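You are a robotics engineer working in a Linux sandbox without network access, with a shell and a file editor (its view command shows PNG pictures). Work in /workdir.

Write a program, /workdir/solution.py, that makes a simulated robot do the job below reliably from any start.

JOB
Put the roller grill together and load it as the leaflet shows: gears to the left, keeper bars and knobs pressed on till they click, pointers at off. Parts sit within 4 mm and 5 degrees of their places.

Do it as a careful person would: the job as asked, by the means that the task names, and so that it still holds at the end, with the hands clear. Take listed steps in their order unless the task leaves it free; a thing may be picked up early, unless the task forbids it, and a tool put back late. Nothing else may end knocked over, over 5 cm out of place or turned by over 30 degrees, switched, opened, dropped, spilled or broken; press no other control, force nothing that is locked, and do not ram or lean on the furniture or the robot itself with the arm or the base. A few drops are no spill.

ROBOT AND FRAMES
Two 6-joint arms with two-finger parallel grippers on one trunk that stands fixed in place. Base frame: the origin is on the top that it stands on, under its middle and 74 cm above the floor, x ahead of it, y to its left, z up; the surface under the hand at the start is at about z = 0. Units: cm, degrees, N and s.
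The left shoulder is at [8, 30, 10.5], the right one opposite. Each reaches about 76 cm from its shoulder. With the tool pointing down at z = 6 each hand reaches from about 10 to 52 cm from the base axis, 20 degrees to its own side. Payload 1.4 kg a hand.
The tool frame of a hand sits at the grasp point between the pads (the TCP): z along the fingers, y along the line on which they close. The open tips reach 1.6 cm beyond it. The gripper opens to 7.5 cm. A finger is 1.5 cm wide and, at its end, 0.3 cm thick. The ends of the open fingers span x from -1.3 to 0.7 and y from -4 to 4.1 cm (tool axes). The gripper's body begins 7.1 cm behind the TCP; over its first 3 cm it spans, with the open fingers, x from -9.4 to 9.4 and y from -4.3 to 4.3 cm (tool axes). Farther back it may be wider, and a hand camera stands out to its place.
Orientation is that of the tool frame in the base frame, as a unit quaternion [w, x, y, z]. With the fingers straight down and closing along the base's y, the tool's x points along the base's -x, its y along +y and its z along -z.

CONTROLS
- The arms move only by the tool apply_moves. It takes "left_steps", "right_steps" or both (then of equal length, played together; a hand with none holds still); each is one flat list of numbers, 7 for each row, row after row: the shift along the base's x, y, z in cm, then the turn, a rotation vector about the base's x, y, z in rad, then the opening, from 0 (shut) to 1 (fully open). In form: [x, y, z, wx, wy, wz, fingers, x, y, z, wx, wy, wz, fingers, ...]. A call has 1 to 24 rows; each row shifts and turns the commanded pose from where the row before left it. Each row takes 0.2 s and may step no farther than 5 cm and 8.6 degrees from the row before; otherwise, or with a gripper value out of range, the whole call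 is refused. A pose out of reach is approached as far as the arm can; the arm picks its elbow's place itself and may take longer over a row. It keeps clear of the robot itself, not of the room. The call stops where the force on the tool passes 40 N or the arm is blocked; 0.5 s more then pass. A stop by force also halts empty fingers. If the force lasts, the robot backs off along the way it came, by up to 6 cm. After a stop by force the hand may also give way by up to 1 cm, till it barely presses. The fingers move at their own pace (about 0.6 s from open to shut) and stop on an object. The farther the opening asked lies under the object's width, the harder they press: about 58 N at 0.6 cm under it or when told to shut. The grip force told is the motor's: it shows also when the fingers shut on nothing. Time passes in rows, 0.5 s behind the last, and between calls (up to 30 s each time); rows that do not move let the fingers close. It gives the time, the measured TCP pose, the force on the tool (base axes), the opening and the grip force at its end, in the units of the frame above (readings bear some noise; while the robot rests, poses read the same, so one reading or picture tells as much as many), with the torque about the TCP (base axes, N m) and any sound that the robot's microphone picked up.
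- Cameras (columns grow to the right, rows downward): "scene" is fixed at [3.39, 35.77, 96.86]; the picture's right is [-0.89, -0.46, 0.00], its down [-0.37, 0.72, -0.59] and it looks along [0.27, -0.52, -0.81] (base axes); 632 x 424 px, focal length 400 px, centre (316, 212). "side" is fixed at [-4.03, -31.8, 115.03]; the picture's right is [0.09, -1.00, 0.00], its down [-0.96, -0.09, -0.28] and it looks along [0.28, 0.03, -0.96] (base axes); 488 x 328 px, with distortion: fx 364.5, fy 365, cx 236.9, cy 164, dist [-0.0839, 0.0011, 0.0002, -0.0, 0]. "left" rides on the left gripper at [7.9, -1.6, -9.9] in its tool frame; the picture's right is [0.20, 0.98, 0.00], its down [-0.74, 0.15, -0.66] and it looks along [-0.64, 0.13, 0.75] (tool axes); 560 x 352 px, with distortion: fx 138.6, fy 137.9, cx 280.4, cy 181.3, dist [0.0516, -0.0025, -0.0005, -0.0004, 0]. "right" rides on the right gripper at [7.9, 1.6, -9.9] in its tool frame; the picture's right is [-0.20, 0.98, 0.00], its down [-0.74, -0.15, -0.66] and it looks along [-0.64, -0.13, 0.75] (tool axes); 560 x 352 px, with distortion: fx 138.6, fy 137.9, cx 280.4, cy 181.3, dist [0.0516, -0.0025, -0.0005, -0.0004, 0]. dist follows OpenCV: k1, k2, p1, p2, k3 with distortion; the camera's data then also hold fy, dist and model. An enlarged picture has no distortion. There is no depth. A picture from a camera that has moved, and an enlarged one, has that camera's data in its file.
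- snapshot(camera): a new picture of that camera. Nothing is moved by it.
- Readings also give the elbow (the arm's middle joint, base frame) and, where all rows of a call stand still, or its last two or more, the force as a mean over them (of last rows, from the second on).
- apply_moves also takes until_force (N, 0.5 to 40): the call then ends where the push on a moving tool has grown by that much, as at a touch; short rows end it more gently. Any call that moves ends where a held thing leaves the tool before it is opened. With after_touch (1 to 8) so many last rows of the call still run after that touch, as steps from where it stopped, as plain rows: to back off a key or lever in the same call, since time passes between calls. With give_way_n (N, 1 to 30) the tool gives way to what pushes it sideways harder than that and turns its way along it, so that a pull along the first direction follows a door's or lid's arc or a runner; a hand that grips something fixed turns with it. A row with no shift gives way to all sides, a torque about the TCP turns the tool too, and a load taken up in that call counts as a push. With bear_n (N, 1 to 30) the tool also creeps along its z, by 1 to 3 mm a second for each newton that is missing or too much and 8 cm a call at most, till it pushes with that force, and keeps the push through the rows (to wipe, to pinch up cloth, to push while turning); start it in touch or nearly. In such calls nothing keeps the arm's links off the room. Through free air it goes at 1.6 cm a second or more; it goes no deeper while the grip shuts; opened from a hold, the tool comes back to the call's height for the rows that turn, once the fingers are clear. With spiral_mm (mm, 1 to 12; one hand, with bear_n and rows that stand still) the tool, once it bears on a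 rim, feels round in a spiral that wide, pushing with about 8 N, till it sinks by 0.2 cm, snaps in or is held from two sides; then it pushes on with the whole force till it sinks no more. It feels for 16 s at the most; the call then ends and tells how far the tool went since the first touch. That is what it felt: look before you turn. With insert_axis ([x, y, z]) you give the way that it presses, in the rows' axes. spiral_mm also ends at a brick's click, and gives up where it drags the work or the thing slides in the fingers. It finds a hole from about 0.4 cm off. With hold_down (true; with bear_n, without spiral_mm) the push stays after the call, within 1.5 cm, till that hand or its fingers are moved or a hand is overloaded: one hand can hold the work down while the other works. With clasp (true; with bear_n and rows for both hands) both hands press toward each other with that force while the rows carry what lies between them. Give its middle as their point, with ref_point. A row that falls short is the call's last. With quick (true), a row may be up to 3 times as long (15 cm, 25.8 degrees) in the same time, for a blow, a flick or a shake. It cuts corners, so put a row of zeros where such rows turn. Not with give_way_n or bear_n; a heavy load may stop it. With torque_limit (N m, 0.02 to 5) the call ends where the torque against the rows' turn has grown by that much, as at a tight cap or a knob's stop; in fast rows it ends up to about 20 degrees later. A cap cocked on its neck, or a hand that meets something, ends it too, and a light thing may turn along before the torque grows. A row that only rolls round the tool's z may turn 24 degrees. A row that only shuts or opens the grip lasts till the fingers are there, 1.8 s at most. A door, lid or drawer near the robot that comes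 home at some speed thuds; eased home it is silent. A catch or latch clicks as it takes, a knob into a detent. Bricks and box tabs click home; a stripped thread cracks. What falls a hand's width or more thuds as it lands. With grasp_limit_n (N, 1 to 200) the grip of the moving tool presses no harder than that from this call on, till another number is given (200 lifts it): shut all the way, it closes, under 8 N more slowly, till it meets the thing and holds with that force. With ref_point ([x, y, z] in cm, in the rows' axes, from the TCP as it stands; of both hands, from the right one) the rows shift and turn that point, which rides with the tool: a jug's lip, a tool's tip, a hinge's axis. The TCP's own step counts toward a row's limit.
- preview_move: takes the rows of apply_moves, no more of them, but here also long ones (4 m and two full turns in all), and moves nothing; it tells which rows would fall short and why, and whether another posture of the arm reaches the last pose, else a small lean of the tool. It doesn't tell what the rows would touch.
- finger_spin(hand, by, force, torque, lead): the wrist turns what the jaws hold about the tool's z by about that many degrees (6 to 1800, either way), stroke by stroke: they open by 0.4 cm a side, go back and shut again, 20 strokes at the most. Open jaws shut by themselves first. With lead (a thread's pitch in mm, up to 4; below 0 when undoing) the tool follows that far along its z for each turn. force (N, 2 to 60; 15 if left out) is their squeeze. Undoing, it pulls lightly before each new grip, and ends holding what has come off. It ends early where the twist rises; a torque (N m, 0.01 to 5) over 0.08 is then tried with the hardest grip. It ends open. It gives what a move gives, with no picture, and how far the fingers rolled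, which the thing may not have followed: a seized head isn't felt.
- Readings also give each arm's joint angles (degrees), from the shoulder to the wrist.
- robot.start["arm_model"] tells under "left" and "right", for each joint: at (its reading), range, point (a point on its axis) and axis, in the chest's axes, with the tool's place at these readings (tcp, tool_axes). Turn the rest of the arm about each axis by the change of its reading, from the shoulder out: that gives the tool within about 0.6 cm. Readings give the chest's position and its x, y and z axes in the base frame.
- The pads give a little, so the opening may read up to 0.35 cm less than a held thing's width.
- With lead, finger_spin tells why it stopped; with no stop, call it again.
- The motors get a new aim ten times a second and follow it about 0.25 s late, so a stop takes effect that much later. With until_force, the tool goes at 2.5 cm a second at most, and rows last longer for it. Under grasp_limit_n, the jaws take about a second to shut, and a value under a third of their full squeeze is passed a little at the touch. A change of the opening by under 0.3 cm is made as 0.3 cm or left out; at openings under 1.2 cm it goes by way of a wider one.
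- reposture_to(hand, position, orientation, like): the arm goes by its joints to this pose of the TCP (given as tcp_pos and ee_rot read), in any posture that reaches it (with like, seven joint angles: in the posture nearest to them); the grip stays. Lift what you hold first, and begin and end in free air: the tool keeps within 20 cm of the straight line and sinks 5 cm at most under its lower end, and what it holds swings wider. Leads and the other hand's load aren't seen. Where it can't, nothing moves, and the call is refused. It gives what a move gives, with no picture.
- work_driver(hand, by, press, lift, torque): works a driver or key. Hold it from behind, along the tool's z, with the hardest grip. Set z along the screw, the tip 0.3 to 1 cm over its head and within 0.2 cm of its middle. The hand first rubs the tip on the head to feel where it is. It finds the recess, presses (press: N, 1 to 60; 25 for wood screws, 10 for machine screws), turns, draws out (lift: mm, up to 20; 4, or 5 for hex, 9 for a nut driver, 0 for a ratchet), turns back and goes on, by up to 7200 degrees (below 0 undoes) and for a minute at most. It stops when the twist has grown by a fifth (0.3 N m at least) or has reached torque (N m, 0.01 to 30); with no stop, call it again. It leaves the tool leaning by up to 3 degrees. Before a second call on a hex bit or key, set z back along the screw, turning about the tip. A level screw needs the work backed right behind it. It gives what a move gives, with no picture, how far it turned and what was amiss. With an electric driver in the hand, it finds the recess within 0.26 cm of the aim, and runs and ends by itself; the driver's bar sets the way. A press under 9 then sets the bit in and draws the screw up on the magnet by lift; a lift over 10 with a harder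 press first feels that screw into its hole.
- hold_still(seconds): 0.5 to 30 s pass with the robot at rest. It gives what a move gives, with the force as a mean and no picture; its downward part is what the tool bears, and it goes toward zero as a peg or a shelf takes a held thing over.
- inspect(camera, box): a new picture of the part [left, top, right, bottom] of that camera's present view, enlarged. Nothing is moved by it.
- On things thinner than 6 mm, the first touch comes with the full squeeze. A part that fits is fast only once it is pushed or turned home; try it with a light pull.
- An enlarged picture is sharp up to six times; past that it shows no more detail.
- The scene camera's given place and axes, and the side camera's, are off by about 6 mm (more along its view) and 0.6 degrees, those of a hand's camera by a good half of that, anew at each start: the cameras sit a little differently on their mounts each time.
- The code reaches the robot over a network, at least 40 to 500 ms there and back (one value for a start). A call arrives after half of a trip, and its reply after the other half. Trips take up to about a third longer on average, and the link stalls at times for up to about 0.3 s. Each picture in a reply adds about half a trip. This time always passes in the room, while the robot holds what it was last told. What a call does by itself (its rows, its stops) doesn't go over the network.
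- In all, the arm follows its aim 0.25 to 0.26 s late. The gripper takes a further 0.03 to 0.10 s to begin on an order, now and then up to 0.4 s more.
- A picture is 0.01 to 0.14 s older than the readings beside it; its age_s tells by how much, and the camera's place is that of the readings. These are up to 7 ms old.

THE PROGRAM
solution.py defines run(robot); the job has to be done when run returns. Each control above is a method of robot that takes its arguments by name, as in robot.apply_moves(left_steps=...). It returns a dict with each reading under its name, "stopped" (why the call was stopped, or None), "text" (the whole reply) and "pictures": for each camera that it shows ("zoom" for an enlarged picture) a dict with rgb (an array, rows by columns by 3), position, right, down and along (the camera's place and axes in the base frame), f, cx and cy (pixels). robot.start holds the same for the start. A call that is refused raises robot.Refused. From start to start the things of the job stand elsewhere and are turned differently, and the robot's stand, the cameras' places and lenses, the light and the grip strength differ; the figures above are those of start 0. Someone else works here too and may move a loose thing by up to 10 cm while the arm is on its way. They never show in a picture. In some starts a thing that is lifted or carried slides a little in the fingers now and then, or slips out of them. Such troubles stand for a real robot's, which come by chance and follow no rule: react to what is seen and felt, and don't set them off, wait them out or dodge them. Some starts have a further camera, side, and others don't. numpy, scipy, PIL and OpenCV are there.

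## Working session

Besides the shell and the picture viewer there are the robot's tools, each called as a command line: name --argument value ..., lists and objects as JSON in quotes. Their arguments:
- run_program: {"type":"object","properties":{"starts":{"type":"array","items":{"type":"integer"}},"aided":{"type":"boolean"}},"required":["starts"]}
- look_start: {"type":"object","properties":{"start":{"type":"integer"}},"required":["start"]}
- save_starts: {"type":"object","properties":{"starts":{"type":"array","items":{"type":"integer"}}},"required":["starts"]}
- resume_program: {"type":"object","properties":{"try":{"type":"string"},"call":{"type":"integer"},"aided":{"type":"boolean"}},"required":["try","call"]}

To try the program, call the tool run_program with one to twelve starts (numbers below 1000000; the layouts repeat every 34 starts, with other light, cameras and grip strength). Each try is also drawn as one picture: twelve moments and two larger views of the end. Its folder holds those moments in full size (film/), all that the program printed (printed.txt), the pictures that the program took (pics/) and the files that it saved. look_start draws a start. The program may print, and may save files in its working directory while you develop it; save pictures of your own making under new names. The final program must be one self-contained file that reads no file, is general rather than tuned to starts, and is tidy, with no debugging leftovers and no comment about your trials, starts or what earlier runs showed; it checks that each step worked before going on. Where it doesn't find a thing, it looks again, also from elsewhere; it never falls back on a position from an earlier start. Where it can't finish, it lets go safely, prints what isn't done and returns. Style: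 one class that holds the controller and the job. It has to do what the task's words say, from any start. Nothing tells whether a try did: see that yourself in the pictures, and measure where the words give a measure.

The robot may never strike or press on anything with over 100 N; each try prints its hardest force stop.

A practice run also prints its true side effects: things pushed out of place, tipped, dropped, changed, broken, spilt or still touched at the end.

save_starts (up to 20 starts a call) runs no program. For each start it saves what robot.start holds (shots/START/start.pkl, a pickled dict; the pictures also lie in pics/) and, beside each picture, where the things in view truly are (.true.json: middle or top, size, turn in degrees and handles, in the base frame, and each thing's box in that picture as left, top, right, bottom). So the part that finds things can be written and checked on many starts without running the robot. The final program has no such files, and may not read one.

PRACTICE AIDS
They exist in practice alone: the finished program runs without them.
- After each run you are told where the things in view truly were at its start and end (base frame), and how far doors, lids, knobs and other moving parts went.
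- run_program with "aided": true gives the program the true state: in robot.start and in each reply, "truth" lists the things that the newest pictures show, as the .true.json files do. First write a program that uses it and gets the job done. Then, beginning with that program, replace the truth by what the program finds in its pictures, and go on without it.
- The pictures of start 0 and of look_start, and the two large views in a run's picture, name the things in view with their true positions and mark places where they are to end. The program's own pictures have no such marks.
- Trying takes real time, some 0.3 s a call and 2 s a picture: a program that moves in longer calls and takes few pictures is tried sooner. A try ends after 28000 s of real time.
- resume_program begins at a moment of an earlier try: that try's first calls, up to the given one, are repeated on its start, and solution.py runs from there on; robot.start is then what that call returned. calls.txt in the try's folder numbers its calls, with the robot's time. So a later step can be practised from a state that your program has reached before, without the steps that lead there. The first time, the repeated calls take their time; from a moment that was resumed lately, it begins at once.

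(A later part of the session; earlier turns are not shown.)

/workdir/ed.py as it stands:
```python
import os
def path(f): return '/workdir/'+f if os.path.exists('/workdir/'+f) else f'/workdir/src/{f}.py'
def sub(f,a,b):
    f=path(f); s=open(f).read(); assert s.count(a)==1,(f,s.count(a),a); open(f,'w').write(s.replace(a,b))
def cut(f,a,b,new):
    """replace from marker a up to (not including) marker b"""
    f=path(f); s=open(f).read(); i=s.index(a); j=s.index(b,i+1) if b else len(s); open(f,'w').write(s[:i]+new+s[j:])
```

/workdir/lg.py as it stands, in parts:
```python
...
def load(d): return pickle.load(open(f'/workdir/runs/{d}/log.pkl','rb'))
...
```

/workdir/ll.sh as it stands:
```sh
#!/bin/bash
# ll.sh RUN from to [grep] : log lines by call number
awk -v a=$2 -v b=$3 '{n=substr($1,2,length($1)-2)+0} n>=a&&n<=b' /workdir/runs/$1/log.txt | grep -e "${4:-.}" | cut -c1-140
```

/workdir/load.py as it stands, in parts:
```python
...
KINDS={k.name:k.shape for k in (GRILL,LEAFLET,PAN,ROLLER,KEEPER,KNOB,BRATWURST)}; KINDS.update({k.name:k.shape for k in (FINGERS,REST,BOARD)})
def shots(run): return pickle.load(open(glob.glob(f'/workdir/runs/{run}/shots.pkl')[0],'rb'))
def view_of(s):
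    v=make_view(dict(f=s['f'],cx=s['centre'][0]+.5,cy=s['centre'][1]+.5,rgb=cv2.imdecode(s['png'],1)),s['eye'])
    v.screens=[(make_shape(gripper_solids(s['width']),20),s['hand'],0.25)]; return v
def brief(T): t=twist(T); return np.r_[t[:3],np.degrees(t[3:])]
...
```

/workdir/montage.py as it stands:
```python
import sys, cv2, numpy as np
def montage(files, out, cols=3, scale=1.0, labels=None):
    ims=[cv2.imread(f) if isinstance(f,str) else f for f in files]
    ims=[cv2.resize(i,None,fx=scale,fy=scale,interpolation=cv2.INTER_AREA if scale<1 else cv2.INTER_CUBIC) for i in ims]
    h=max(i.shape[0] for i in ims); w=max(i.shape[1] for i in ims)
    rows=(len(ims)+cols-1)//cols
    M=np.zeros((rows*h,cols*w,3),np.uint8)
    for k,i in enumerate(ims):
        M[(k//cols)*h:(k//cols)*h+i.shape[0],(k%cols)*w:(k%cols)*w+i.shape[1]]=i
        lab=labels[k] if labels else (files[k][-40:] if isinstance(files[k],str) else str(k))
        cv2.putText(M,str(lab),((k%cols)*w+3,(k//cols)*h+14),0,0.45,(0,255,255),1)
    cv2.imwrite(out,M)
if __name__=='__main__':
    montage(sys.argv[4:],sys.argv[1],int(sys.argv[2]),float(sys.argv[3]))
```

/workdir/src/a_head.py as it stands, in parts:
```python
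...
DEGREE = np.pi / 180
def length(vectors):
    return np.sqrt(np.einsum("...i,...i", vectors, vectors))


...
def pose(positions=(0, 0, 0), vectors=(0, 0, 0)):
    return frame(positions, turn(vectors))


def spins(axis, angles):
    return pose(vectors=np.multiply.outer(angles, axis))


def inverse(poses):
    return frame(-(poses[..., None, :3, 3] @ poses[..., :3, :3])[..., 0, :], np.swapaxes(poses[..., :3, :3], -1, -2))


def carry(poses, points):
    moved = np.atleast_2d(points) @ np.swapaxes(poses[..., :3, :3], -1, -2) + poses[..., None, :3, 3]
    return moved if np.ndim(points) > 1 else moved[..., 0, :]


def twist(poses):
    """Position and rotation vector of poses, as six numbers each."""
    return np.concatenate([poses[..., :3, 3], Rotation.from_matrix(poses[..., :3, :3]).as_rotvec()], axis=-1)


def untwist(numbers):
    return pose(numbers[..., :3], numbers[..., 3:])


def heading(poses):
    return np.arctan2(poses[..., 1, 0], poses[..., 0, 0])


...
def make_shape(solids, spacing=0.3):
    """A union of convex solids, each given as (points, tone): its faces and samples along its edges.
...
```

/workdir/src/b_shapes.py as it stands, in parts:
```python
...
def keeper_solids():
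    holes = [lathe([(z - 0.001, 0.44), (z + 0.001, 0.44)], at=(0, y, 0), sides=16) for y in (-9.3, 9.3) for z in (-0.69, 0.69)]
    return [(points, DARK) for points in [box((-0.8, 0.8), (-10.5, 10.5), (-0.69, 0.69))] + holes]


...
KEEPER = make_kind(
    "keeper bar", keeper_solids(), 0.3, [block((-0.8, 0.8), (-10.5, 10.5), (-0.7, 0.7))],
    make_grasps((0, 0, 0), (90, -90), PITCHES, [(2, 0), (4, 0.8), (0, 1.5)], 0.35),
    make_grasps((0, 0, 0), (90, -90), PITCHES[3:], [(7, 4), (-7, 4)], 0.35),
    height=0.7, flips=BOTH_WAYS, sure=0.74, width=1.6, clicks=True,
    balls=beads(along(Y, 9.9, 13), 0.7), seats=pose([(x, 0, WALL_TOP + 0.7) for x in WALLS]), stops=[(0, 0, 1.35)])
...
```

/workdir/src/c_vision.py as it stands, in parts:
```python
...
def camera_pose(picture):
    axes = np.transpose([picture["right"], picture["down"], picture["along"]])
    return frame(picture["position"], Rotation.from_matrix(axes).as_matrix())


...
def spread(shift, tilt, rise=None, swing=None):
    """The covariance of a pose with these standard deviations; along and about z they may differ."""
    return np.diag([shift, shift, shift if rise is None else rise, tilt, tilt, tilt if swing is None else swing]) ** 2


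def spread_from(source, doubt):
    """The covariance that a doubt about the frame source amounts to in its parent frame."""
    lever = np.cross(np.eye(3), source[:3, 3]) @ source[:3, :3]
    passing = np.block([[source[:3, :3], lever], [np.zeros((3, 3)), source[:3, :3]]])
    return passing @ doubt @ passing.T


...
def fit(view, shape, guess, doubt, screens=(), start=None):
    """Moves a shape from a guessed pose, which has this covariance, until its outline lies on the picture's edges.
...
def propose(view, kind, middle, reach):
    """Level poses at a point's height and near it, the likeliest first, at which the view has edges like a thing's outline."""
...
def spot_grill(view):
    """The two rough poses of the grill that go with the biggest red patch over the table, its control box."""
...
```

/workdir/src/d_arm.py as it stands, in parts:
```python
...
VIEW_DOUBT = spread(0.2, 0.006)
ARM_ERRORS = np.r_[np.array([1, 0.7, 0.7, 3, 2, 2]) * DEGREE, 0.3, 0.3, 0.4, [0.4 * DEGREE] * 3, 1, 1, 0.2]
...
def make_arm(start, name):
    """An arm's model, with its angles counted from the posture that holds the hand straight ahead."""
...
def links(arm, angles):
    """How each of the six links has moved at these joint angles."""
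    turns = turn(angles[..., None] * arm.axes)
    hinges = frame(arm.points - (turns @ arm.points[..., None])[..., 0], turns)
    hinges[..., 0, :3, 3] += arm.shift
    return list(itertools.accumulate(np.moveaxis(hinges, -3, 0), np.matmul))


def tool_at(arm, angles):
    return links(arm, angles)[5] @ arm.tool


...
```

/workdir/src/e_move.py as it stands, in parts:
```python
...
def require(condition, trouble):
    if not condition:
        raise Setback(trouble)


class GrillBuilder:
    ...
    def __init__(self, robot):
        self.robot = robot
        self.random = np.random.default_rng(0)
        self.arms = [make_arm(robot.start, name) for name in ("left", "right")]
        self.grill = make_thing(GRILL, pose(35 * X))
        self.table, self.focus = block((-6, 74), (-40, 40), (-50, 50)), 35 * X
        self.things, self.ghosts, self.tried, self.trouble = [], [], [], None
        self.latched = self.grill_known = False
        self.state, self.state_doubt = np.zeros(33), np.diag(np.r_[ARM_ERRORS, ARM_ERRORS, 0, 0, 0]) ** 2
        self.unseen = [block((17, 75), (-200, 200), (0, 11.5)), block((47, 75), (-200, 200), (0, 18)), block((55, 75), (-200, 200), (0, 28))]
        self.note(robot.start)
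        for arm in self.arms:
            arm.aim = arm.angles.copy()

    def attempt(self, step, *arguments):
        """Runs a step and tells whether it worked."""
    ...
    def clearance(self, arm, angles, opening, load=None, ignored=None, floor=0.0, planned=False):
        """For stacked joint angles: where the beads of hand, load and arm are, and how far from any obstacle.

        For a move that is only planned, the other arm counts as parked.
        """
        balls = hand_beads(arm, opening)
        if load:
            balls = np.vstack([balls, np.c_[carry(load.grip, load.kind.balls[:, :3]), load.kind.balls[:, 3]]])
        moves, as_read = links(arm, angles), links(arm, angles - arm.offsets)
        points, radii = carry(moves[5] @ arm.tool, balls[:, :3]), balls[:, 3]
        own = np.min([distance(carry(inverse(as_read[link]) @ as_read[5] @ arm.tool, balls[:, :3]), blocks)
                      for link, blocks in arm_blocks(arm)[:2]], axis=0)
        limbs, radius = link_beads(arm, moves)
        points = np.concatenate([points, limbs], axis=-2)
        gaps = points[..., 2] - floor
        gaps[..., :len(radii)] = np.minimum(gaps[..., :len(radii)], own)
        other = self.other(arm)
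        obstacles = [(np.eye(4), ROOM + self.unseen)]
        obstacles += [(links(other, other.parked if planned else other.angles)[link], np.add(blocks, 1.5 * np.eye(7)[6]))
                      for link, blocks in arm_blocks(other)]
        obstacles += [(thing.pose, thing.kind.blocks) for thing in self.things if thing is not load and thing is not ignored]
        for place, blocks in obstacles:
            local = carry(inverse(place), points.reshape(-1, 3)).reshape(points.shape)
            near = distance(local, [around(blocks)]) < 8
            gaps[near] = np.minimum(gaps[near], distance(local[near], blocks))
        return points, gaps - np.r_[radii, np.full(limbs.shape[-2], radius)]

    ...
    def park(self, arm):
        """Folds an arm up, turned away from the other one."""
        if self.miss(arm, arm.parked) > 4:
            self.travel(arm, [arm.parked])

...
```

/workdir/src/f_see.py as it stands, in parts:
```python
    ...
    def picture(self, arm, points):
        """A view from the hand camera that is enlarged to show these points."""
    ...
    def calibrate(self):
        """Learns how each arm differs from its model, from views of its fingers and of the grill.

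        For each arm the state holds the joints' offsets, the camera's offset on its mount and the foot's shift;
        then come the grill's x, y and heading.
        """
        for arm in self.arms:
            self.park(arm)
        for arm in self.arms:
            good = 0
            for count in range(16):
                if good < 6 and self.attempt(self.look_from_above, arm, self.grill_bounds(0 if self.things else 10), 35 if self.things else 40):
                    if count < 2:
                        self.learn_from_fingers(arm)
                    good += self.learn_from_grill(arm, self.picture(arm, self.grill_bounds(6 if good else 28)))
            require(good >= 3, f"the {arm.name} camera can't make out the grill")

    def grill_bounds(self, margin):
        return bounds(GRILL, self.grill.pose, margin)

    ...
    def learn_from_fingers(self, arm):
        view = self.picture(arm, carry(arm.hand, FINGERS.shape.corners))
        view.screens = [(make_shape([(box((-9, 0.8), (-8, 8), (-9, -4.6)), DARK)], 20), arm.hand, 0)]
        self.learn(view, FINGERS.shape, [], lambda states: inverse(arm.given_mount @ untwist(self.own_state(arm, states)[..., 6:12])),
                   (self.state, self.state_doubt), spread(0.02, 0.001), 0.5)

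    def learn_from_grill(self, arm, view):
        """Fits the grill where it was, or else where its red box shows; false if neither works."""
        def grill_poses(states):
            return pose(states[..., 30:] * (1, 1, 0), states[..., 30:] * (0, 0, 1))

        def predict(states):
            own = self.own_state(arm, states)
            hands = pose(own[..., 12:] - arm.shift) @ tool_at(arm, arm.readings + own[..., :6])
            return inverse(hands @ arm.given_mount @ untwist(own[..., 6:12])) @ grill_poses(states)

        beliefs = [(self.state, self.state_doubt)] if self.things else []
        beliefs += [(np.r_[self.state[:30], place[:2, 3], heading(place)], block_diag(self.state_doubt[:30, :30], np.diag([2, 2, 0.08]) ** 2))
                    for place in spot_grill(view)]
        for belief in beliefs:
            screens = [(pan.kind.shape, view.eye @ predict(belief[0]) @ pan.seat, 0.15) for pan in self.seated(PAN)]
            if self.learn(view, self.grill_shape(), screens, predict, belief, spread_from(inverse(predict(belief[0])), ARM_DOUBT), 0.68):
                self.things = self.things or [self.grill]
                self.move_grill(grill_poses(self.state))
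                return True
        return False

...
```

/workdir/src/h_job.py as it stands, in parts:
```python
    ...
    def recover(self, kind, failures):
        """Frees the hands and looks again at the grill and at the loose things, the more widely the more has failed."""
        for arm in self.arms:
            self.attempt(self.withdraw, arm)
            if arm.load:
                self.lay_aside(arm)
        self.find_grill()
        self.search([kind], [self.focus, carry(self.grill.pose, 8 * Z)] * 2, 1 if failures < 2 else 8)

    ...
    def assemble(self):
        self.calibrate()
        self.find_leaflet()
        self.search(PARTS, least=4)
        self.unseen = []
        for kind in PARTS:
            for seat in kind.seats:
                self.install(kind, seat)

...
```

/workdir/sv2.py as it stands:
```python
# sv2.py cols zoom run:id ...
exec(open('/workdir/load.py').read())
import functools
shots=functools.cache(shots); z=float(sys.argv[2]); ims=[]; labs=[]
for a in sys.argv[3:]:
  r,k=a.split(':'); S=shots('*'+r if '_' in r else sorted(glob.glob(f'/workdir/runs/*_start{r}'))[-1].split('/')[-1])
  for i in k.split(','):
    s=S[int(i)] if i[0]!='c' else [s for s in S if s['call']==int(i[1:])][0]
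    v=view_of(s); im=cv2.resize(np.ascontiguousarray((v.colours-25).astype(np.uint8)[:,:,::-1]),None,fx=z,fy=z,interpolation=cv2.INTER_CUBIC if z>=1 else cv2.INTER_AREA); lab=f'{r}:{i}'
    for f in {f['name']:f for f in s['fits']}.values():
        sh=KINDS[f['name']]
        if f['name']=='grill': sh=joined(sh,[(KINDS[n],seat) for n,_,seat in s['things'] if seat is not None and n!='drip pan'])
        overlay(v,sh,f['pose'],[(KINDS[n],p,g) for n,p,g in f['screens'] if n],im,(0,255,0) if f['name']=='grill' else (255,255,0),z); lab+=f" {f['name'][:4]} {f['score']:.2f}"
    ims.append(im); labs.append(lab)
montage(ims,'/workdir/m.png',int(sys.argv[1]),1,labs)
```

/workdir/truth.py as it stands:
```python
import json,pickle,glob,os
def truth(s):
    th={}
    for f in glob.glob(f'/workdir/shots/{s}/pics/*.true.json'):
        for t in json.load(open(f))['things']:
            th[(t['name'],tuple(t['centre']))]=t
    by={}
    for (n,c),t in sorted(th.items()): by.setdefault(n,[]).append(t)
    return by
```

View /workdir/m.png

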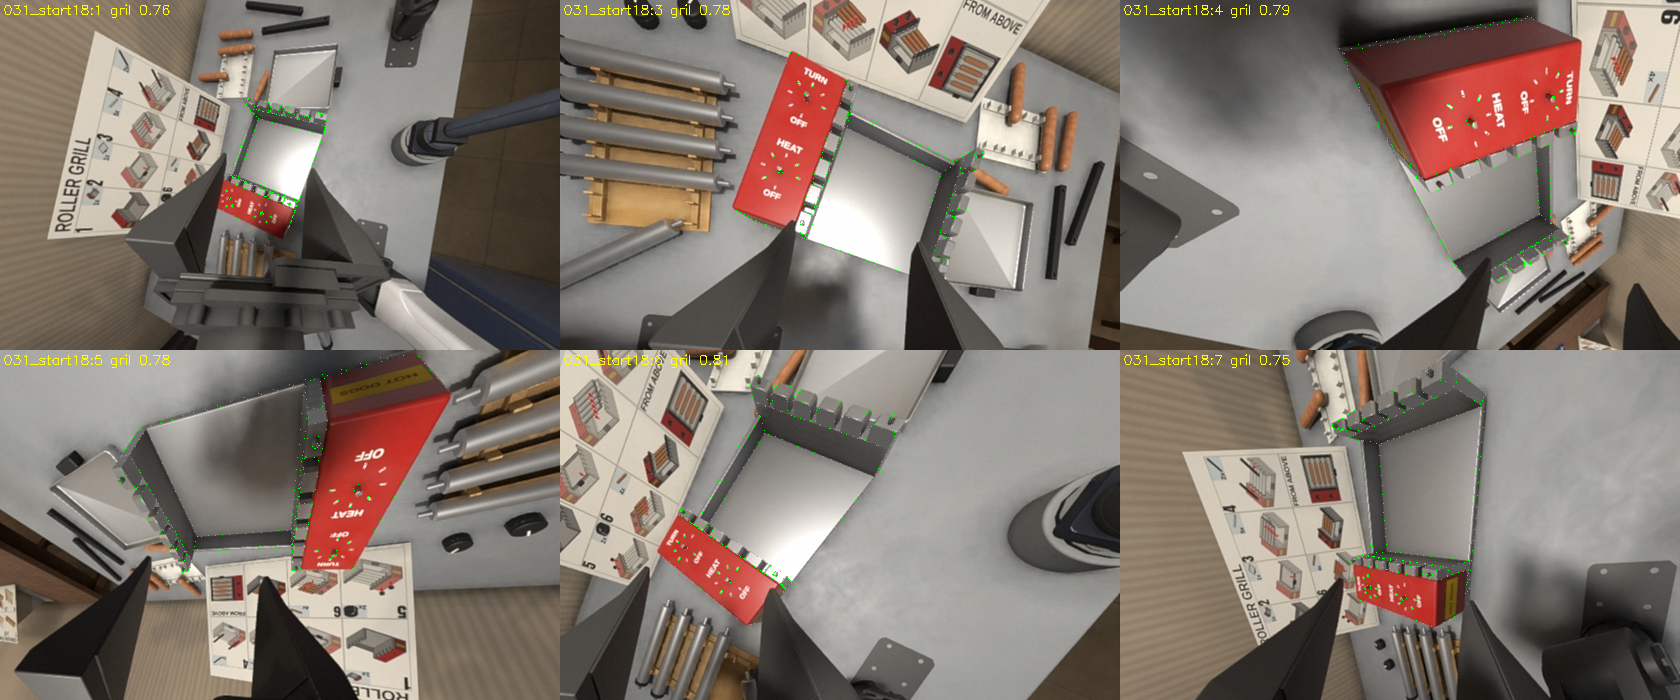

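```bash
cd /workdir; ls runs/031_start18/pics | grep json | head -24 | tr '\n' ' '; cat runs/031_start18/pics/0{32,33,34,35}_zoom.json 2>/dev/null | tr -d ' \n' | cut -c1-900; echo; cat t39.py; ls shots/18; sed -n 1,14p runs/031_start18/calls.txt
```

```text
000_left.json 000_right.json 000_scene.json 000_side.json 009_zoom.json 010_zoom.json 017_zoom.json 018_zoom.json 022_zoom.json 026_zoom.json 031_zoom.json 034_zoom.json 043_zoom.json 044_zoom.json 051_zoom.json 052_zoom.json 055_zoom.json 060_zoom.json 064_zoom.json 068_zoom.json 077_zoom.json 088_zoom.json 092_zoom.json 1000_zoom.json {"position":[5.22,14.92,34.68],"right":[-0.7392,0.2028,-0.6423],"down":[-0.0382,0.9395,0.3404],"along":[0.6724,0.2761,-0.6867],"f":218.4,"cx":289.4,"cy":267.1,"age_s":0.039}

from load import *
import json
for run in sys.argv[1:]:
    n=int(run.split('start')[1]); S=shots(run); js=sorted(glob.glob(f'runs/{run}/pics/*.json'))
    js=[j for j in js if 'zoom' in j]; out=[]; base={}
    arms={a:make_arm(pickle.load(open(f'shots/{n%34}/start.pkl','rb')),a) for a in('left','right')}
    for i,(s,j) in enumerate(zip(S,js)):
        m=inverse(tool_at(arms[s['arm']],s['readings']))@camera_pose(json.load(open(j)))
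        base.setdefault(s['arm'],[]).append((i,s['call'],twist(inverse(arms[s['arm']].given_mount)@m)))
    for a,v in base.items():
        t=np.array([x[2] for x in v]); d=t-np.median(t,0); e=length(d*(1,1,1,20,20,20))
        out+=[f'{v[k][1]}:{e[k]:.1f}' for k in np.flatnonzero(e>0.35)]+[f'(med {np.median(e):.2f})']
    print(run,len(S),len(js),*out[:14])
pics
start.pkl
1 0.2 s preview_move
2 4.1 s apply_moves
3 4.5 s preview_move
4 9.2 s apply_moves
5 9.5 s preview_move
6 14.6 s apply_moves
7 14.8 s inspect
8 15.3 s inspect
9 16.9 s preview_move
10 21.8 s apply_moves
11 26.8 s apply_moves
12 31.7 s apply_moves
13 32.0 s inspect
14 32.3 s inspect
```

```bash
cd /workdir; cat > t40.py <<'E'
from load import *
import json
from scipy.optimize import least_squares
run=sys.argv[1]; n=int(run.split('start')[1]); S=shots(run)
js=sorted([j for j in glob.glob(f'runs/{run}/pics/*zoom.json')],key=lambda j:int(j.split('/')[-1].split('_')[0]))
arms={a:make_arm(pickle.load(open(f'shots/{n%34}/start.pkl','rb')),a) for a in('left','right')}
for i in range(16):
    s=S[i]; a=arms[s['arm']]; J=json.load(open(js[i]))
    print(i,s['call'],brief(inverse(a.given_mount)@inverse(tool_at(a,s['readings']))@camera_pose(J)),J['age_s'])
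for name,ids in(('left',(1,3,4,5,6,7)),('right',(9,11,12,13,14,15))):
  a=arms[name]
  obs=[(S[i]['readings'],inverse(S[i]['eye'])@max(S[i]['fits'],key=lambda f:f['score'])['pose']) for i in ids]
  def res(x):
    G=pose((x[15],x[16],0),x[17]*Z); r=[x[:15]/ARM_ERRORS]
    for q,seen in obs:
        e=pose(x[12:15])@tool_at(a,q+x[:6])@a.given_mount@untwist(x[6:12])
        r.append(twist(inverse(G)@e@seen)/np.r_[[.12]*3,[.005]*3])
    return np.concatenate(r)
  r=least_squares(res,np.r_[np.zeros(15),35,10,-1.7]); x=r.x
  print(name,np.degrees(x[:6]),x[6:9],np.degrees(x[9:12]),x[12:],2*r.cost); print(r.fun[15:].reshape(-1,6).round(1))
E
python t40.py 031_start18
```

```text
0 7 [-0.09 -0.04 -0.02 -0.19  0.11 -0.1 ] 0.033
1 8 [-0.08 -0.05 -0.04 -0.    0.21 -0.08] 0.036
2 13 [ 0.02 -0.11 -0.07 -0.11 -0.18  0.08] 0.029
3 14 [ 0.02 -0.1  -0.07 -0.09 -0.21  0.11] 0.021
4 17 [ 0.02 -0.06 -0.03 -0.25 -0.05 -0.04] 0.027
5 20 [ 0.03  0.   -0.02 -0.01  0.06 -0.16] 0.019
6 24 [-0.16 -0.05 -0.01 -0.13  0.21 -0.32] 0.044
7 27 [-0.07 -0.04  0.15 -0.61 -0.03 -0.08] 0.039
8 33 [ 0.01  0.02  0.08 -0.14 -0.48 -0.11] 0.046
9 34 [ 0.03 -0.    0.11 -0.16 -0.56 -0.13] 0.045
10 39 [-0.01 -0.01 -0.08 -0.14 -0.08 -0.14] 0.051
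11 40 [-0.03 -0.01 -0.09 -0.12 -0.06 -0.17] 0.044
12 43 [ 0.05 -0.   -0.03 -0.36 -0.25 -0.  ] 0.02
13 47 [ 0.05 -0.01 -0.04 -0.02 -0.05  0.16] 0.029
14 50 [ 0.08  0.02 -0.01  0.03 -0.19  0.11] 0.031
15 53 [ 0.01  0.03  0.11 -0.32 -0.18  0.01] 0.018
left [ 0.   -0.7  -1.24  0.48  1.63  0.73] [ 0.09 -0.57  1.36] [-0.59 -0.41 -0.36] [-0.    0.    0.26 34.46 11.58 -1.73] 474.0345802325725
[[ -3.3   0.5  -1.9  -1.3   1.3   1.9]
 [ -4.2   3.8   2.4  -0.   -2.8   2. ]
 [  1.9  -2.9  -0.1  -2.3  -0.1   2.4]
 [  0.    4.6   4.4   1.5  -1.7   1.4]
 [ -3.3   1.9  -2.9  -1.7   1.6   3.2]
 [  8.7  -7.9  -2.6  -1.6   2.2 -10.7]]
right [-0.    0.64 -0.26  4.12 -1.11  2.46] [ 0.21 -0.1   0.39] [-0.31 -0.02  0.01] [-0.   -0.    0.05 33.04 11.17 -1.74] 29.270025500471156
[[-1.9 -0.9 -0.7 -0.1  1.7  0.7]
 [-0.5 -1.1  1.1 -1.1  0.4  0.3]
 [ 1.2  1.1  0.3 -0.7 -0.2 -0.6]
 [ 0.6  0.4  0.1 -0.6 -0.  -0.4]
 [ 0.8  0.1 -1.4 -0.1 -0.8 -0.7]
 [-0.2  0.5  0.5 -0.7  0.1  0.7]]
```

```bash
cd /workdir; cat > t41.py <<'E'
from load import *
from scipy.optimize import least_squares
run='031_start18'; n=18; S=shots(run)
arms={a:make_arm(pickle.load(open(f'shots/{n%34}/start.pkl','rb')),a) for a in('left','right')}
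a=arms['left']
ob=lambda i:(S[i]['readings'],inverse(S[i]['eye'])@max(S[i]['fits'],key=lambda f:f['score'])['pose'])
def one(x,q,seen):
    G=pose((x[15],x[16],0),x[17]*Z); e=pose(x[12:15])@tool_at(a,q+x[:6])@a.given_mount@untwist(x[6:12])
    return twist(inverse(G)@e@seen)/np.r_[[.12]*3,[.005]*3]
obs=[ob(i) for i in (1,3,4,5,6)]
r=least_squares(lambda x:np.concatenate([x[:15]/ARM_ERRORS]+[one(x,*o) for o in obs]),np.r_[np.zeros(15),35,10,-1.7]); x=r.x
print(np.degrees(x[:6]),x[6:9],np.degrees(x[9:12]),x[12:],np.degrees(x[17]),2*r.cost)
q,seen=ob(7); print('res',one(x,q,seen)*np.r_[[.12]*3,[.005/DEGREE]*3])
r=least_squares(lambda d:one(x,q+d,seen),np.zeros(6)); print('joints',np.degrees(r.x))
for j in range(6):
    r=least_squares(lambda d:one(x,q+d*np.eye(6)[j],seen),[0.]); print(j,np.degrees(r.x),2*r.cost)
import truth; print([ (t['name'],t['centre'],t['yaw']) for t in truth.truth(18) if 'grill' in t['name']])
E
python t41.py; cat runs/031_start18/printed.txt | head -20; grep -n "GRILL" runs/031_start18/log.txt | cut -c1-100 | head -20
```

```text
[-0.   -0.13 -0.17 -0.89  0.79  1.81] [ 0.11 -0.27  0.49] [-0.3  -0.08 -0.03] [ 0.   -0.   -0.01 34.5  11.51 -1.74] -99.89409845286134 18.42682498245721
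res [ 2.08 -1.9  -0.64 -1.18  0.92 -4.03]
joints [ 20.06  -1.11   0.81  -1.65 -11.33  11.37]
0 [4.41] 105.39541244975031
1 [-1.28] 747.8606551515054
2 [-0.76] 755.7109596314849
3 [-0.68] 767.1681079133251
4 [3.18] 156.1503143658227
5 [-1.94] 757.2053728420034
Stopped: the keeper bar isn't where it was seen. Not in place: 2 x keeper bar, 2 x knob, 4 x bratwurst.
22:[53] GRILL [33.6 10.1 -0 -101]
117:[223] GRILL moved [-0.02 0.15 0.03 0.4 -0.3 -0.1]
124:[237] GRILL moved [-0.09 -0.13 0 0 0 0.3]
131:[252] GRILL moved [0.07 0.13 0 0 0 -0.1]
140:[267] GRILL moved [-2.65 1.04 0 0 0 4.3]
367:[504] GRILL moved [-0.42 -0.03 -0.12 -0.1 0.6 0.3]
374:[523] GRILL moved [-0.03 0.04 0 0 0 0.2]
383:[552] GRILL moved [0.14 -0.15 0 0 0 -0]
397:[600] GRILL moved [0.03 0.07 0 0 0 -0.3]
411:[642] GRILL moved [-0.12 0.01 0 0 0 0]
455:[797] GRILL moved [0.06 0 0 0 0 0]
471:[858] GRILL moved [0.16 -0.09 0 0 0 -0.5]Traceback (most recent call last):
  File "/workdir/t41.py", line 17, in <module>
    import truth; print([ (t['name'],t['centre'],t['yaw']) for t in truth.truth(18) if 'grill' in t['name']])
                                                                                                  ~^^^^^^^^
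TypeError: string indices must be integers, not 'str'
```

```bash
cd /workdir; cat > t42.py <<'E'
from load import *
from scipy.optimize import least_squares
rows=[]
for d in sorted(glob.glob('runs/02[8]_*')+glob.glob('runs/03[01]_*')):
    run=d.split('/')[-1]; n=int(run.split('start')[1])
    try: S=shots(run)
    except Exception: continue
    arms={a:make_arm(pickle.load(open(f'shots/{n%34}/start.pkl','rb')),a) for a in('left','right')}
    end=next(i for i,s in enumerate(S) if any(f['name']=='leaflet' for f in s['fits']))
    for name,a in arms.items():
        ids=[i for i in range(end) if S[i]['arm']==name and any(f['name']=='grill' and f['score']>.7 and f['share']>.4 for f in S[i]['fits'])]
        obs=[(S[i]['readings'],inverse(S[i]['eye'])@max(S[i]['fits'],key=lambda f:f['score'])['pose']) for i in ids]
        G0=S[ids[-1]]['eye']@obs[-1][1]
        def one(x,q,seen):
            G=pose((x[15],x[16],0),x[17]*Z); e=pose(x[12:15])@tool_at(a,q+x[:6])@a.given_mount@untwist(x[6:12])
            return twist(inverse(G)@e@seen)/np.r_[[.12]*3,[.005]*3]
        r=least_squares(lambda x:np.concatenate([x[:15]/ARM_ERRORS]+[one(x,*o) for o in obs]),np.r_[np.zeros(15),G0[:2,3],heading(G0)],loss='soft_l1',f_scale=1.5)
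        for i,o in zip(ids,obs):
            w=carry(links(a,o[0])[3],a.wrist)-a.points[0]
            rows.append((length(one(r.x,*o)),run,i,name,length(w[:2]),*np.degrees(o[0]).round(),*(one(r.x,*o)*np.r_[[.12]*3,[.005/DEGREE]*3]).round(1)))
rows.sort(key=lambda r:-r[0]); print(len(rows),np.percentile([r[0] for r in rows],[50,90,99]))
for r in rows[:8]: print(*[f'{x:.1f}' if isinstance(x,float) else x for x in r])
print()
for r in sorted(rows,key=lambda r:r[4])[:8]+sorted(rows,key=lambda r:r[6])[:6]: print(*[f'{x:.1f}' if isinstance(x,float) else x for x in r[:11]])
E
python t42.py
```

```text
395 [1.86 3.82 8.13]
648.0 031_start14 1 left 9.4 -44.0 -38.0 12.0 81.0 -2.0 -102.0 -25.0 4.2 2.6 3.7 -7.1 175.2
25.0 031_start18 7 left 2.1 -49.0 -57.0 24.0 81.0 7.0 -104.0 1.9 -1.6 -0.4 -0.8 0.5 -3.9
9.5 031_start20 1 left 21.8 -9.0 -11.0 -5.0 80.0 -31.0 -84.0 0.0 -0.5 -0.9 -0.1 1.3 0.0
8.8 031_start23 14 right 2.0 -28.0 -63.0 36.0 80.0 40.0 90.0 -0.4 -0.6 -0.5 -1.4 0.4 -0.1
8.1 031_start24 1 left 10.2 -44.0 -36.0 11.0 82.0 -1.0 -103.0 0.1 0.1 -0.9 -0.6 0.3 -0.2
8.0 030_start10 7 left 5.4 -88.0 -51.0 25.0 78.0 36.0 110.0 -0.5 -0.4 -0.5 -0.8 0.6 0.8
7.1 031_start14 6 left 21.2 -25.0 -12.0 -3.0 83.0 11.0 80.0 -0.8 -0.1 -0.3 -0.3 -0.2 0.4
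6.9 031_start14 12 right 35.3 60.0 9.0 -6.0 51.0 -11.0 -112.0 0.7 0.2 -0.2 0.0 -0.3 -0.5

8.8 031_start23 14 right 2.0 -28.0 -63.0 36.0 80.0 40.0 90.0
25.0 031_start18 7 left 2.1 -49.0 -57.0 24.0 81.0 7.0 -104.0
8.0 030_start10 7 left 5.4 -88.0 -51.0 25.0 78.0 36.0 110.0
4.1 031_start20 13 right 6.4 -6.0 -42.0 8.0 83.0 16.0 101.0
4.2 030_start3 9 right 6.7 -7.0 -41.0 7.0 82.0 13.0 109.0
1.6 028_start173 13 right 7.6 -11.0 -48.0 31.0 79.0 11.0 112.0
2.0 030_start8 14 right 7.7 90.0 -45.0 22.0 80.0 -39.0 -81.0
6.8 031_start14 3 left 7.8 20.0 -44.0 18.0 77.0 -20.0 -101.0
8.8 031_start23 14 right 2.0 -28.0 -63.0 36.0 80.0 40.0 90.0
25.0 031_start18 7 left 2.1 -49.0 -57.0 24.0 81.0 7.0 -104.0
8.0 030_start10 7 left 5.4 -88.0 -51.0 25.0 78.0 36.0 110.0
4.8 031_start16 3 left 9.1 32.0 -49.0 34.0 65.0 -31.0 -99.0
1.6 028_start173 13 right 7.6 -11.0 -48.0 31.0 79.0 11.0 112.0
2.1 030_start5 11 right 9.3 67.0 -47.0 32.0 67.0 -36.0 -105.0
```

```bash
cd /workdir; ./ll.sh 031_start14 0 60 | cut -c1-110; python sv2.py 3 1 031_start14:1,3,4
```

```text
[7]  v0 finger 0.59/0.58 [0.26 0.36 -0.22 -0.1 0.4 -0.2]
[8]  v1 grill 0.80/0.12 [3.89 -4.5 2.52 -3.4 -2.3 -2.7]
[8]  v1 grill 0.78/0.78 [0.55 -0.33 -0.71 -1.7 -1.5 1.2]
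[11]  v2 finger 0.57/0.51 [0.02 0.01 0.01 0.1 0.3 -0]
[12]  v3 grill 0.79/0.98 [-0.61 0.22 -0.02 -0.1 0 0.1]
[15]  v4 grill 0.82/0.99 [-0.24 0.32 0.22 0.4 -0.1 0.4]
[20]  v5 grill 0.81/0.98 [0.05 -0.2 0.03 -0.1 -0.7 -0.2]
[23]  v6 grill 0.82/0.94 [-0.23 -0.1 0.11 0 -0.1 0.2]
[26]  v7 grill 0.81/0.96 [0.16 -0.19 -0.01 -0.4 -0.2 0.1]
[34]  v8 finger 0.55/0.58 [0.18 0.09 -0.48 0.4 0 0.5]
[35]  v9 grill 0.75/0.91 [-0.27 -0.66 -0.25 -2.9 2.5 -2]
[40]  v10 finger 0.50/0.51 [-0.01 0.01 0.03 0 0.1 0.1]
[41]  v11 grill 0.75/0.83 [0.96 1.25 1.74 1.9 -0.4 0.2]
[44]  v12 grill 0.76/0.84 [0.85 0.22 -0.38 -0.4 -1.1 -0.5]
[47]  v13 grill 0.75/0.97 [-0.47 -0.2 0.24 -0.4 -0.1 0.7]
[52]  v14 grill 0.76/0.93 [0.11 0.42 0.03 0.1 -0 -0.5]
[55]  v15 grill 0.75/0.88 [-0.33 -0.13 0.04 -0.1 0.4 -0.1]
[55] cal [0.52 -0.24 -0.34 0.52 1.99 1.27] [-0.35 -0.03 0.28] [0.02 -0.71 -0.07]
[55] cal [-0.23 0.77 -1.12 0.23 0.64 -4.73] [-0.07 -0.15 0.48] [-0.23 0.52 0.19]
[55] GRILL [38.7 22.8 -0 -90]
```

View /workdir/m.png

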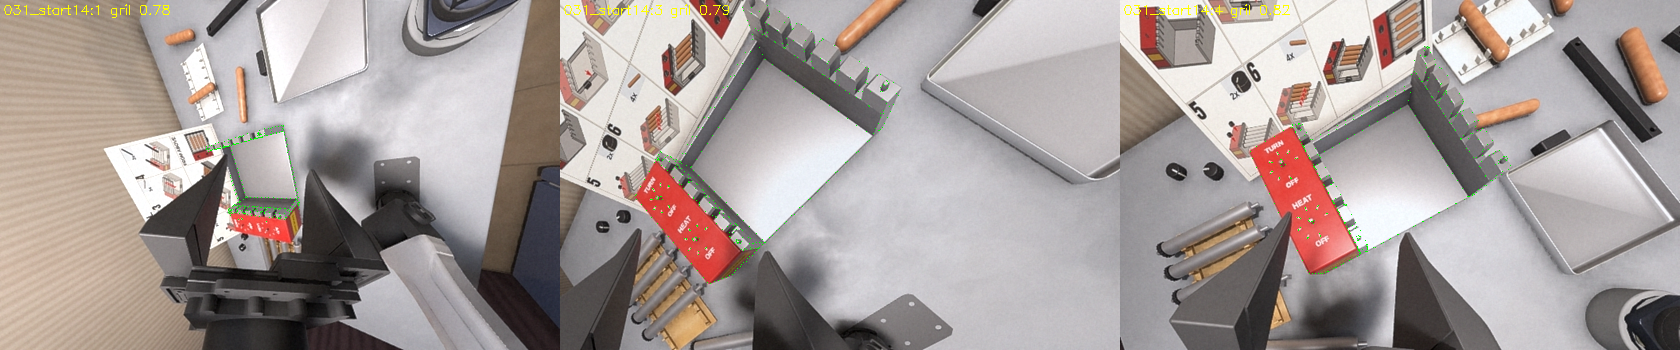

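```bash
cd /workdir; for d in runs/02[89]_* runs/03*_*; do grep -H "slipped" $d/log.txt 2>/dev/null | cut -c6-170 | sed 's/log.txt//'; done; ls -d runs/02[8]_* runs/03[01]_* | wc -l; grep -h "STOP" runs/028*/log.txt runs/03[01]*/log.txt | sed 's/^\[[0-9]*\] //' | cut -c1-50 | sed 's/[0-9.]\+/N/g' | sort | uniq -c
```

```text
030_start1/:[524] SETBACK in bring : the knob slipped out of the fingers @ lay_down steer steer slide drive send
030_start2/:[154] SETBACK in bring : the drip pan slipped out of the fingers @ lay_down hover travel drive send
030_start2/:[741] SETBACK in mount : the bratwurst slipped out of the fingers @ mount hover travel drive send
030_start2/:[745] SETBACK in bring : the bratwurst slipped out of the fingers @ 
030_start5/:[696] SETBACK in bring : the bratwurst slipped out of the fingers @ pick lift drive send
031_start14/:[467] SETBACK in bring : the keeper bar slipped out of the fingers @ fetch lay_down hover travel drive send
031_start15/:[162] SETBACK in mount : the drip pan slipped out of the fingers @ mount present hover travel drive send
031_start15/:[166] SETBACK in bring : the drip pan slipped out of the fingers @ 
031_start16/:[95] SETBACK in bring : the drip pan slipped out of the fingers @ fetch lift drive send
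33
      1 STOP stopped in row N (left hand): the held thing
      1 STOP stopped in row N (right hand): the held thin
      5 STOP stopped in row N (right hand): the held thing
```

```bash
cd /workdir; cp -r src old/src_1130; grep -h "fingers 0.00" -B12 runs/03[01]*/log.txt | grep -v "^--" | awk '/ keeper /{k="keeper"} / roller /{k="roller"} / knob /{k="knob"} / bratwu /{k="brat"} / drip p /{k="pan"} /fingers 0.00/{print k,$5}' | python -c "
import sys,collections,numpy as np
d=collections.defaultdict(list)
for l in sys.stdin:
    p=l.split()
    if len(p)==2: d[p[0]].append(float(p[1]))
for k,v in d.items(): print(k,len(v),np.percentile(v,[0,3,10,50,90,97,100]).round(2))
"; cat t38.py | head -40; sed -n 1,200p mock.py | wc -l
```

```text
pan 29 [0.   0.21 0.27 2.05 2.07 2.07 2.07]
roller 104 [2.48 2.48 2.49 2.51 2.52 2.52 2.52]
keeper 52 [0.   1.5  1.5  1.51 1.52 1.53 1.53]
knob 45 [2.93 2.98 2.99 3.06 3.08 3.08 3.09]
brat 71 [1.99 2.02 2.04 2.07 2.13 2.15 2.16]
import numpy as np,pickle
np.set_printoptions(precision=2,suppress=True,linewidth=170)
cases=pickle.load(open('inhand.pkl','rb')); names=np.array([c['name'] for c in cases])
for v in ('tone','any'):
    A=np.load(f'ih_{v}.npy'); print(v)
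    for n in np.unique(names):
        a=A[names==n]; ok=a[:,0,2]<0.3; bad=a[:,3,2]>0.35
        gain=lambda i,j,m:(a[m,i,0]-a[m,j,0])
        f1,f3=a[:,1,2]>0.35,a[:,2,2]>0.35
        g=np.maximum(np.where(a[:,4,2]<0.3,a[:,4,0],0),np.where(a[:,5,2]<0.3,a[:,5,0],0))-a[:,3,0]
        print(f'{n[:6]:6s} true',np.percentile(a[:,0,0],[2,10,50]),'drift',(~ok).sum(),'false gains1',np.sort(gain(1,0,f1))[-3:],'3',np.sort(gain(2,0,f3))[-3:],'| slid',bad.sum(),'/',len(a),'gain',np.percentile(g[bad],[10,25,50]) if bad.any() else '','wrong',np.percentile(a[bad,3,0],[50,90]))
40
```

```bash
cd /workdir; cat > p9.py <<'E'
from ed import *
# A: keep the wrist off the first joint's axis
sub('e_move','''        gaps[..., :len(radii)] = np.minimum(gaps[..., :len(radii)], own)
''','''        gaps[..., :len(radii)] = np.minimum(gaps[..., :len(radii)], own)
        gaps[..., -2] = np.minimum(gaps[..., -2], length(limbs[..., -2, :2] - arm.points[0, :2]) - 0.5)
''')
sub('e_move','''        For a move that is only planned, the other arm counts as parked.
''','''        The first joint's axis is an obstacle for the wrist, as the arm is hard to steer there.
        For a move that is only planned, the other arm counts as parked.
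''')
# B: closing view of the calibration
cut('f_see','''        for arm in self.arms:
            self.park(arm)
        for arm in self.arms:
            good = 0''','''    def grill_bounds''','''        self.state, self.state_doubt, self.things = np.zeros(33), np.diag(np.r_[ARM_ERRORS, ARM_ERRORS, 0, 0, 0]) ** 2, []
        for arm, wanted in zip(self.arms * 2, (5, 6, 1)):
            good = 0
            for count in range(2 * wanted + 2):
                if good < wanted and self.attempt(self.look_from_above, arm, self.grill_bounds(0 if self.things else 10), 35 if self.things else 40):
                    if count < 2 < wanted:
                        self.learn_from_fingers(arm)
                    good += self.learn_from_grill(arm, self.picture(arm, self.grill_bounds(6 if good else 28)), wanted > 1)
            require(2 * good >= wanted, f"the {arm.name} camera can't make out the grill")

''')
sub('f_see','''        then come the grill's x, y and heading.
''','''        then come the grill's x, y and heading. The last view checks that both arms agree on where the grill is.
''')
sub('f_see','''    def learn_from_grill(self, arm, view):
        """Fits the grill where it was, or else where its red box shows; false if neither works."""''','''    def learn_from_grill(self, arm, view, anywhere=True):
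        """Fits the grill where it was, or else anywhere that its red box shows; false if neither works."""''')
sub('f_see','for place in spot_grill(view)]','for place in spot_grill(view) if anywhere]')
sub('e_move','''        self.state, self.state_doubt = np.zeros(33), np.diag(np.r_[ARM_ERRORS, ARM_ERRORS, 0, 0, 0]) ** 2
''','''        self.state = self.state_doubt = None
''')
sub('h_job','''        self.calibrate()
''','''        for arm in self.arms:
            self.park(arm)
        require(any(self.attempt(self.calibrate) for _ in range(3)), self.trouble)
''')
E
python p9.py; grep -n "require(any" src/h_job.py
```

```text
226:        require(any(self.attempt(self.calibrate) for _ in range(3)), self.trouble)
```

```bash
cd /workdir; python t38.py | tail -6; cat t37.py
```

```text
any
bratwu true [0.78 0.81 0.84] drift 0 false gains1 [0.01 0.03 0.04] 3 [0.03 0.04 0.05] | slid 71 / 85 gain [-0.62  0.06  0.09] wrong [0.73 0.79]
drip p true [0.77 0.8  0.82] drift 0 false gains1 [] 3 [] | slid 16 / 35 gain [0.04 0.07 0.08] wrong [0.74 0.8 ]
keeper true [0.75 0.76 0.8 ] drift 0 false gains1 [-0.    0.02  0.02] 3 [0.02 0.03 0.05] | slid 23 / 24 gain [-0.78 -0.58  0.03] wrong [0.73 0.79]
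knob   true [0.69 0.73 0.8 ] drift 0 false gains1 [] 3 [-0.14] | slid 13 / 32 gain [0.16 0.21 0.33] wrong [0.48 0.61]
roller true [0.61 0.64 0.71] drift 0 false gains1 [0.02 0.04 0.06] 3 [0.02 0.03 0.04] | slid 114 / 132 gain [0.01 0.04 0.12] wrong [0.6  0.72]
from t36 import *
variant=sys.argv[1]; cases=pickle.load(open('inhand.pkl','rb')); rng=np.random.default_rng(1); out=[]
def best_fit(view,shape,guess,doubt,screens,tries,enough=0.75):
    best=fit(view,shape,guess,doubt,screens)
    for count in range(1,tries):
        if best.score>enough or best.score<0.6*count/tries: break
        best=max(best,fit(view,shape,guess,doubt,screens,guess@untwist(rng.multivariate_normal(np.zeros(6),doubt))),key=lambda r:r.score)
    return best
for n,c in enumerate(cases):
    k=KK[c['name']]; shape=k.shape; v=view_of(c['s']); H=c['s']['hand']; scr=[(KINDS[a],p,q) for a,p,q in c['screens'] if a]
    if variant=='any': shape=Record(**{**vars(shape),'tones':shape.tones*(shape.tones==BRIGHT).all(1,keepdims=True)})
    r2=np.random.default_rng(n); d=np.zeros(6); j=r2.choice([0,2,4]); d[j]=r2.choice([-1,1])*r2.uniform(0.6,1.6)*{0:0.7,2:0.5,4:0.08}[j]
    row=[]
    for g in (c['ref'],untwist(d)@c['ref']):
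        for scale in (0.3,1,3):
            r=best_fit(v,shape,H@g,spread_from(inverse(g),GRIP_DOUBT*np.square((scale,1,scale,1,scale,1))),scr,8 if scale>=1 else 2,0.8)
            row.append([r.score,r.share,apart(k,inverse(H)@r.pose,c['ref']),apart(k,inverse(H)@r.pose,g)])
    out.append(row)
np.save(f'ih_{variant}.npy',out)
```

```bash
cd /workdir; python t38.py | head -6; python - <<'E'
import re,glob,numpy as np
# in-hand jumps accepted in the runs: seat errors between successive looks are not logged, so list the big first-scale moves
for f in sorted(glob.glob('/workdir/runs/03[01]*/log.txt')):
    L=open(f).read().split('\n'); out=[]
    held=False
    for l in L:
        if 'fingers 0.00' in l: held=True
        elif 'fingers' in l or 'slipped' in l: held=False
        m=re.match(r'\[(\d+)\]  v(\d+) (drip p|roller|keeper|knob|bratwu) ([\d.]+)/([\d.]+) \[(.*)\]',l)
        if held and m:
            t=np.array(m[6].split(),float)
            if np.linalg.norm(t[:3])>0.4 and float(m[4])>0.66: out.append(f'{m[1]}{m[3][:2]}:{m[4]}:{np.linalg.norm(t[:3]):.1f}')
    print(f.split('/')[-2][4:],*out[:9])
E
```

```text
tone
bratwu true [0.57 0.59 0.78] drift 0 false gains1 [0.08 0.09 0.1 ] 3 [0.09 0.1  0.1 ] | slid 68 / 85 gain [-0.56  0.09  0.15] wrong [0.54 0.71]
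drip p true [0.74 0.78 0.81] drift 0 false gains1 [] 3 [0.01] | slid 16 / 35 gain [0.08 0.12 0.14] wrong [0.68 0.75]
keeper true [0.69 0.71 0.76] drift 0 false gains1 [-0.] 3 [-0.01 -0.    0.01] | slid 21 / 24 gain [-0.54  0.02  0.06] wrong [0.68 0.75]
knob   true [0.53 0.67 0.78] drift 0 false gains1 [0.07] 3 [0.05 0.06 0.09] | slid 12 / 32 gain [0.23 0.24 0.3 ] wrong [0.46 0.48]
roller true [0.58 0.61 0.7 ] drift 0 false gains1 [0.04 0.04 0.06] 3 [0.04 0.04 0.05] | slid 114 / 132 gain [-0.02  0.04  0.13] wrong [0.55 0.71]
start1
start10 140dr:0.77:0.4 541kn:0.68:0.7 545kn:0.70:0.4
start13 239ro:0.72:0.4 434ke:0.70:0.7 609kn:0.69:0.5
start17 521kn:0.72:0.5
start2 189dr:0.76:0.6
start3 428ke:0.73:0.8 481ke:0.83:0.6
start5 115dr:0.77:0.5 119dr:0.77:0.6 155dr:0.77:0.4 183ro:0.69:0.5 186ro:0.75:0.4
start6 447ke:0.79:0.4
start7 138dr:0.86:0.4 435ro:0.68:0.9 452ro:0.71:0.7 469ro:0.76:0.6 550ro:0.82:0.5
start8 118dr:0.79:0.7 423ke:0.72:0.5 490ke:0.67:0.6 495ke:0.71:0.6 534ke:0.71:0.6 648kn:0.83:0.4
start12 633br:0.84:0.4
start14 256ro:0.70:0.4
start15
start16 172dr:0.80:1.1 175dr:0.76:0.4 180dr:0.78:0.5 180dr:0.77:0.4 185dr:0.76:0.4 185dr:0.76:0.4 187dr:0.76:0.4 187dr:0.77:0.4 192dr:0.77:0.5
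start18 425ro:0.76:0.7
start19 578kn:0.74:1.8
start20 354ke:0.74:0.8 603br:0.79:0.5 678br:0.83:0.5
start21
start22 465kn:0.82:0.5 526kn:0.75:0.8 542kn:0.76:0.5
start23 409ke:0.69:0.8 411ke:0.67:0.7 414ke:0.69:0.9 559kn:0.69:0.4
start24 564br:0.81:0.5
start25
```

```bash
cd /workdir; ./ll.sh 031_start14 467 560 "survey\|FOUND\|PLAN\|SETB" | cut -c1-150 | head -14; cat > t43.py <<'E'
from load import *
S=shots('031_start14'); K=KEEPER
side=make_shape([(carry(spins(Y,np.pi/2),p),t) for p,t in keeper_solids()],0.3)
def bf(v,sh,g,d,n=5):
    rng=np.random.default_rng(0)
    return max([fit(v,sh,g,d,(),None if k==0 else g@untwist(rng.multivariate_normal(np.zeros(6),d))) for k in range(n)],key=lambda r:r.score)
for i,s in enumerate(S):
    if s['tag']=='survey' and 467<s['call']<520 and s['spot'][2]==0:
        v=view_of(s); v.screens+=[(KINDS[n],p,.15) for n,p,seat in s['things'] if seat is not None or n in('grill','leaflet')]
        out=[]
        for g in propose(v,K,np.r_[s['spot'][:2],0.7],22)[:8]:
            d=spread(.35,.01,.2,.03)+spread_from(inverse(g)@v.eye,VIEW_DOUBT)
            a,b=bf(v,K.shape,g,d),bf(v,side,g,d)
            if max(a.score,b.score)>.62: out.append(f'{a.pose[:2,3].round()}{np.degrees(heading(a.pose)):.0f}:{a.score:.2f}/{b.score:.2f}/{a.share:.1f}')
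        print(i,s['call'],*out)
E
python t43.py
```

```text
[467] SETBACK in bring : the keeper bar slipped out of the fingers @ fetch lay_down hover travel drive send
[482] survey v104 [32 -23 0] missing [0, 0, 1, 0, 0, 0, 0]
[488] survey v105 [39 23 8] missing [0, 0, 0, 0, 0, 0, 0]
[488] FOUND knob[56.8 48.2 1 152]0.86 knob[61.1 55.5 0.9 -55]0.85 brat[54.8 -24.1 1.5 162]0.85 brat[33.7 -25.7 1.8 164]0.85 brat[38.3 -2.5 1
[488] PLAN keeper bar left 6.94 [42.4 18.1 9.3 0] relay [17 -4.7 0.7 -60]
[492] PLAN keeper bar left 18.12 [43.1 18.5 9 0] relay [17 -4.7 0.7 -60]
[496] PLAN keeper bar right 6.00 [41.1 18.8 9.9 -1]
[504] PLAN keeper bar left 1.37 [40.5 19.1 9.5 1]
[512] SETBACK in bring : no hand can get the keeper bar to its place @ fetch approach plan plan
[518] survey v111 [41 19 0] missing [0, 0, 0, 0, 0, 0, 0]
[518] FOUND knob[56.8 48.2 1 152]0.86 knob[61.1 55.5 0.9 -55]0.85 brat[54.8 -24.1 1.5 162]0.85 brat[33.7 -25.7 1.8 164]0.85 brat[38.3 -2.5 1
[518] SETBACK in bring : no hand can get the keeper bar to its place @ fetch approach plan plan
[526] survey v113 [41 19 0] missing [0, 0, 0, 0, 0, 0, 0]
[529] survey v114 [39 23 8] missing [0, 0, 0, 0, 0, 0, 0]
104 482 [ 32. -31.]96:0.58/0.64/0.8
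111 518
```

```bash
cd /workdir; python sv2.py 1 2 031_start14:104
```

```text
(no output)
```

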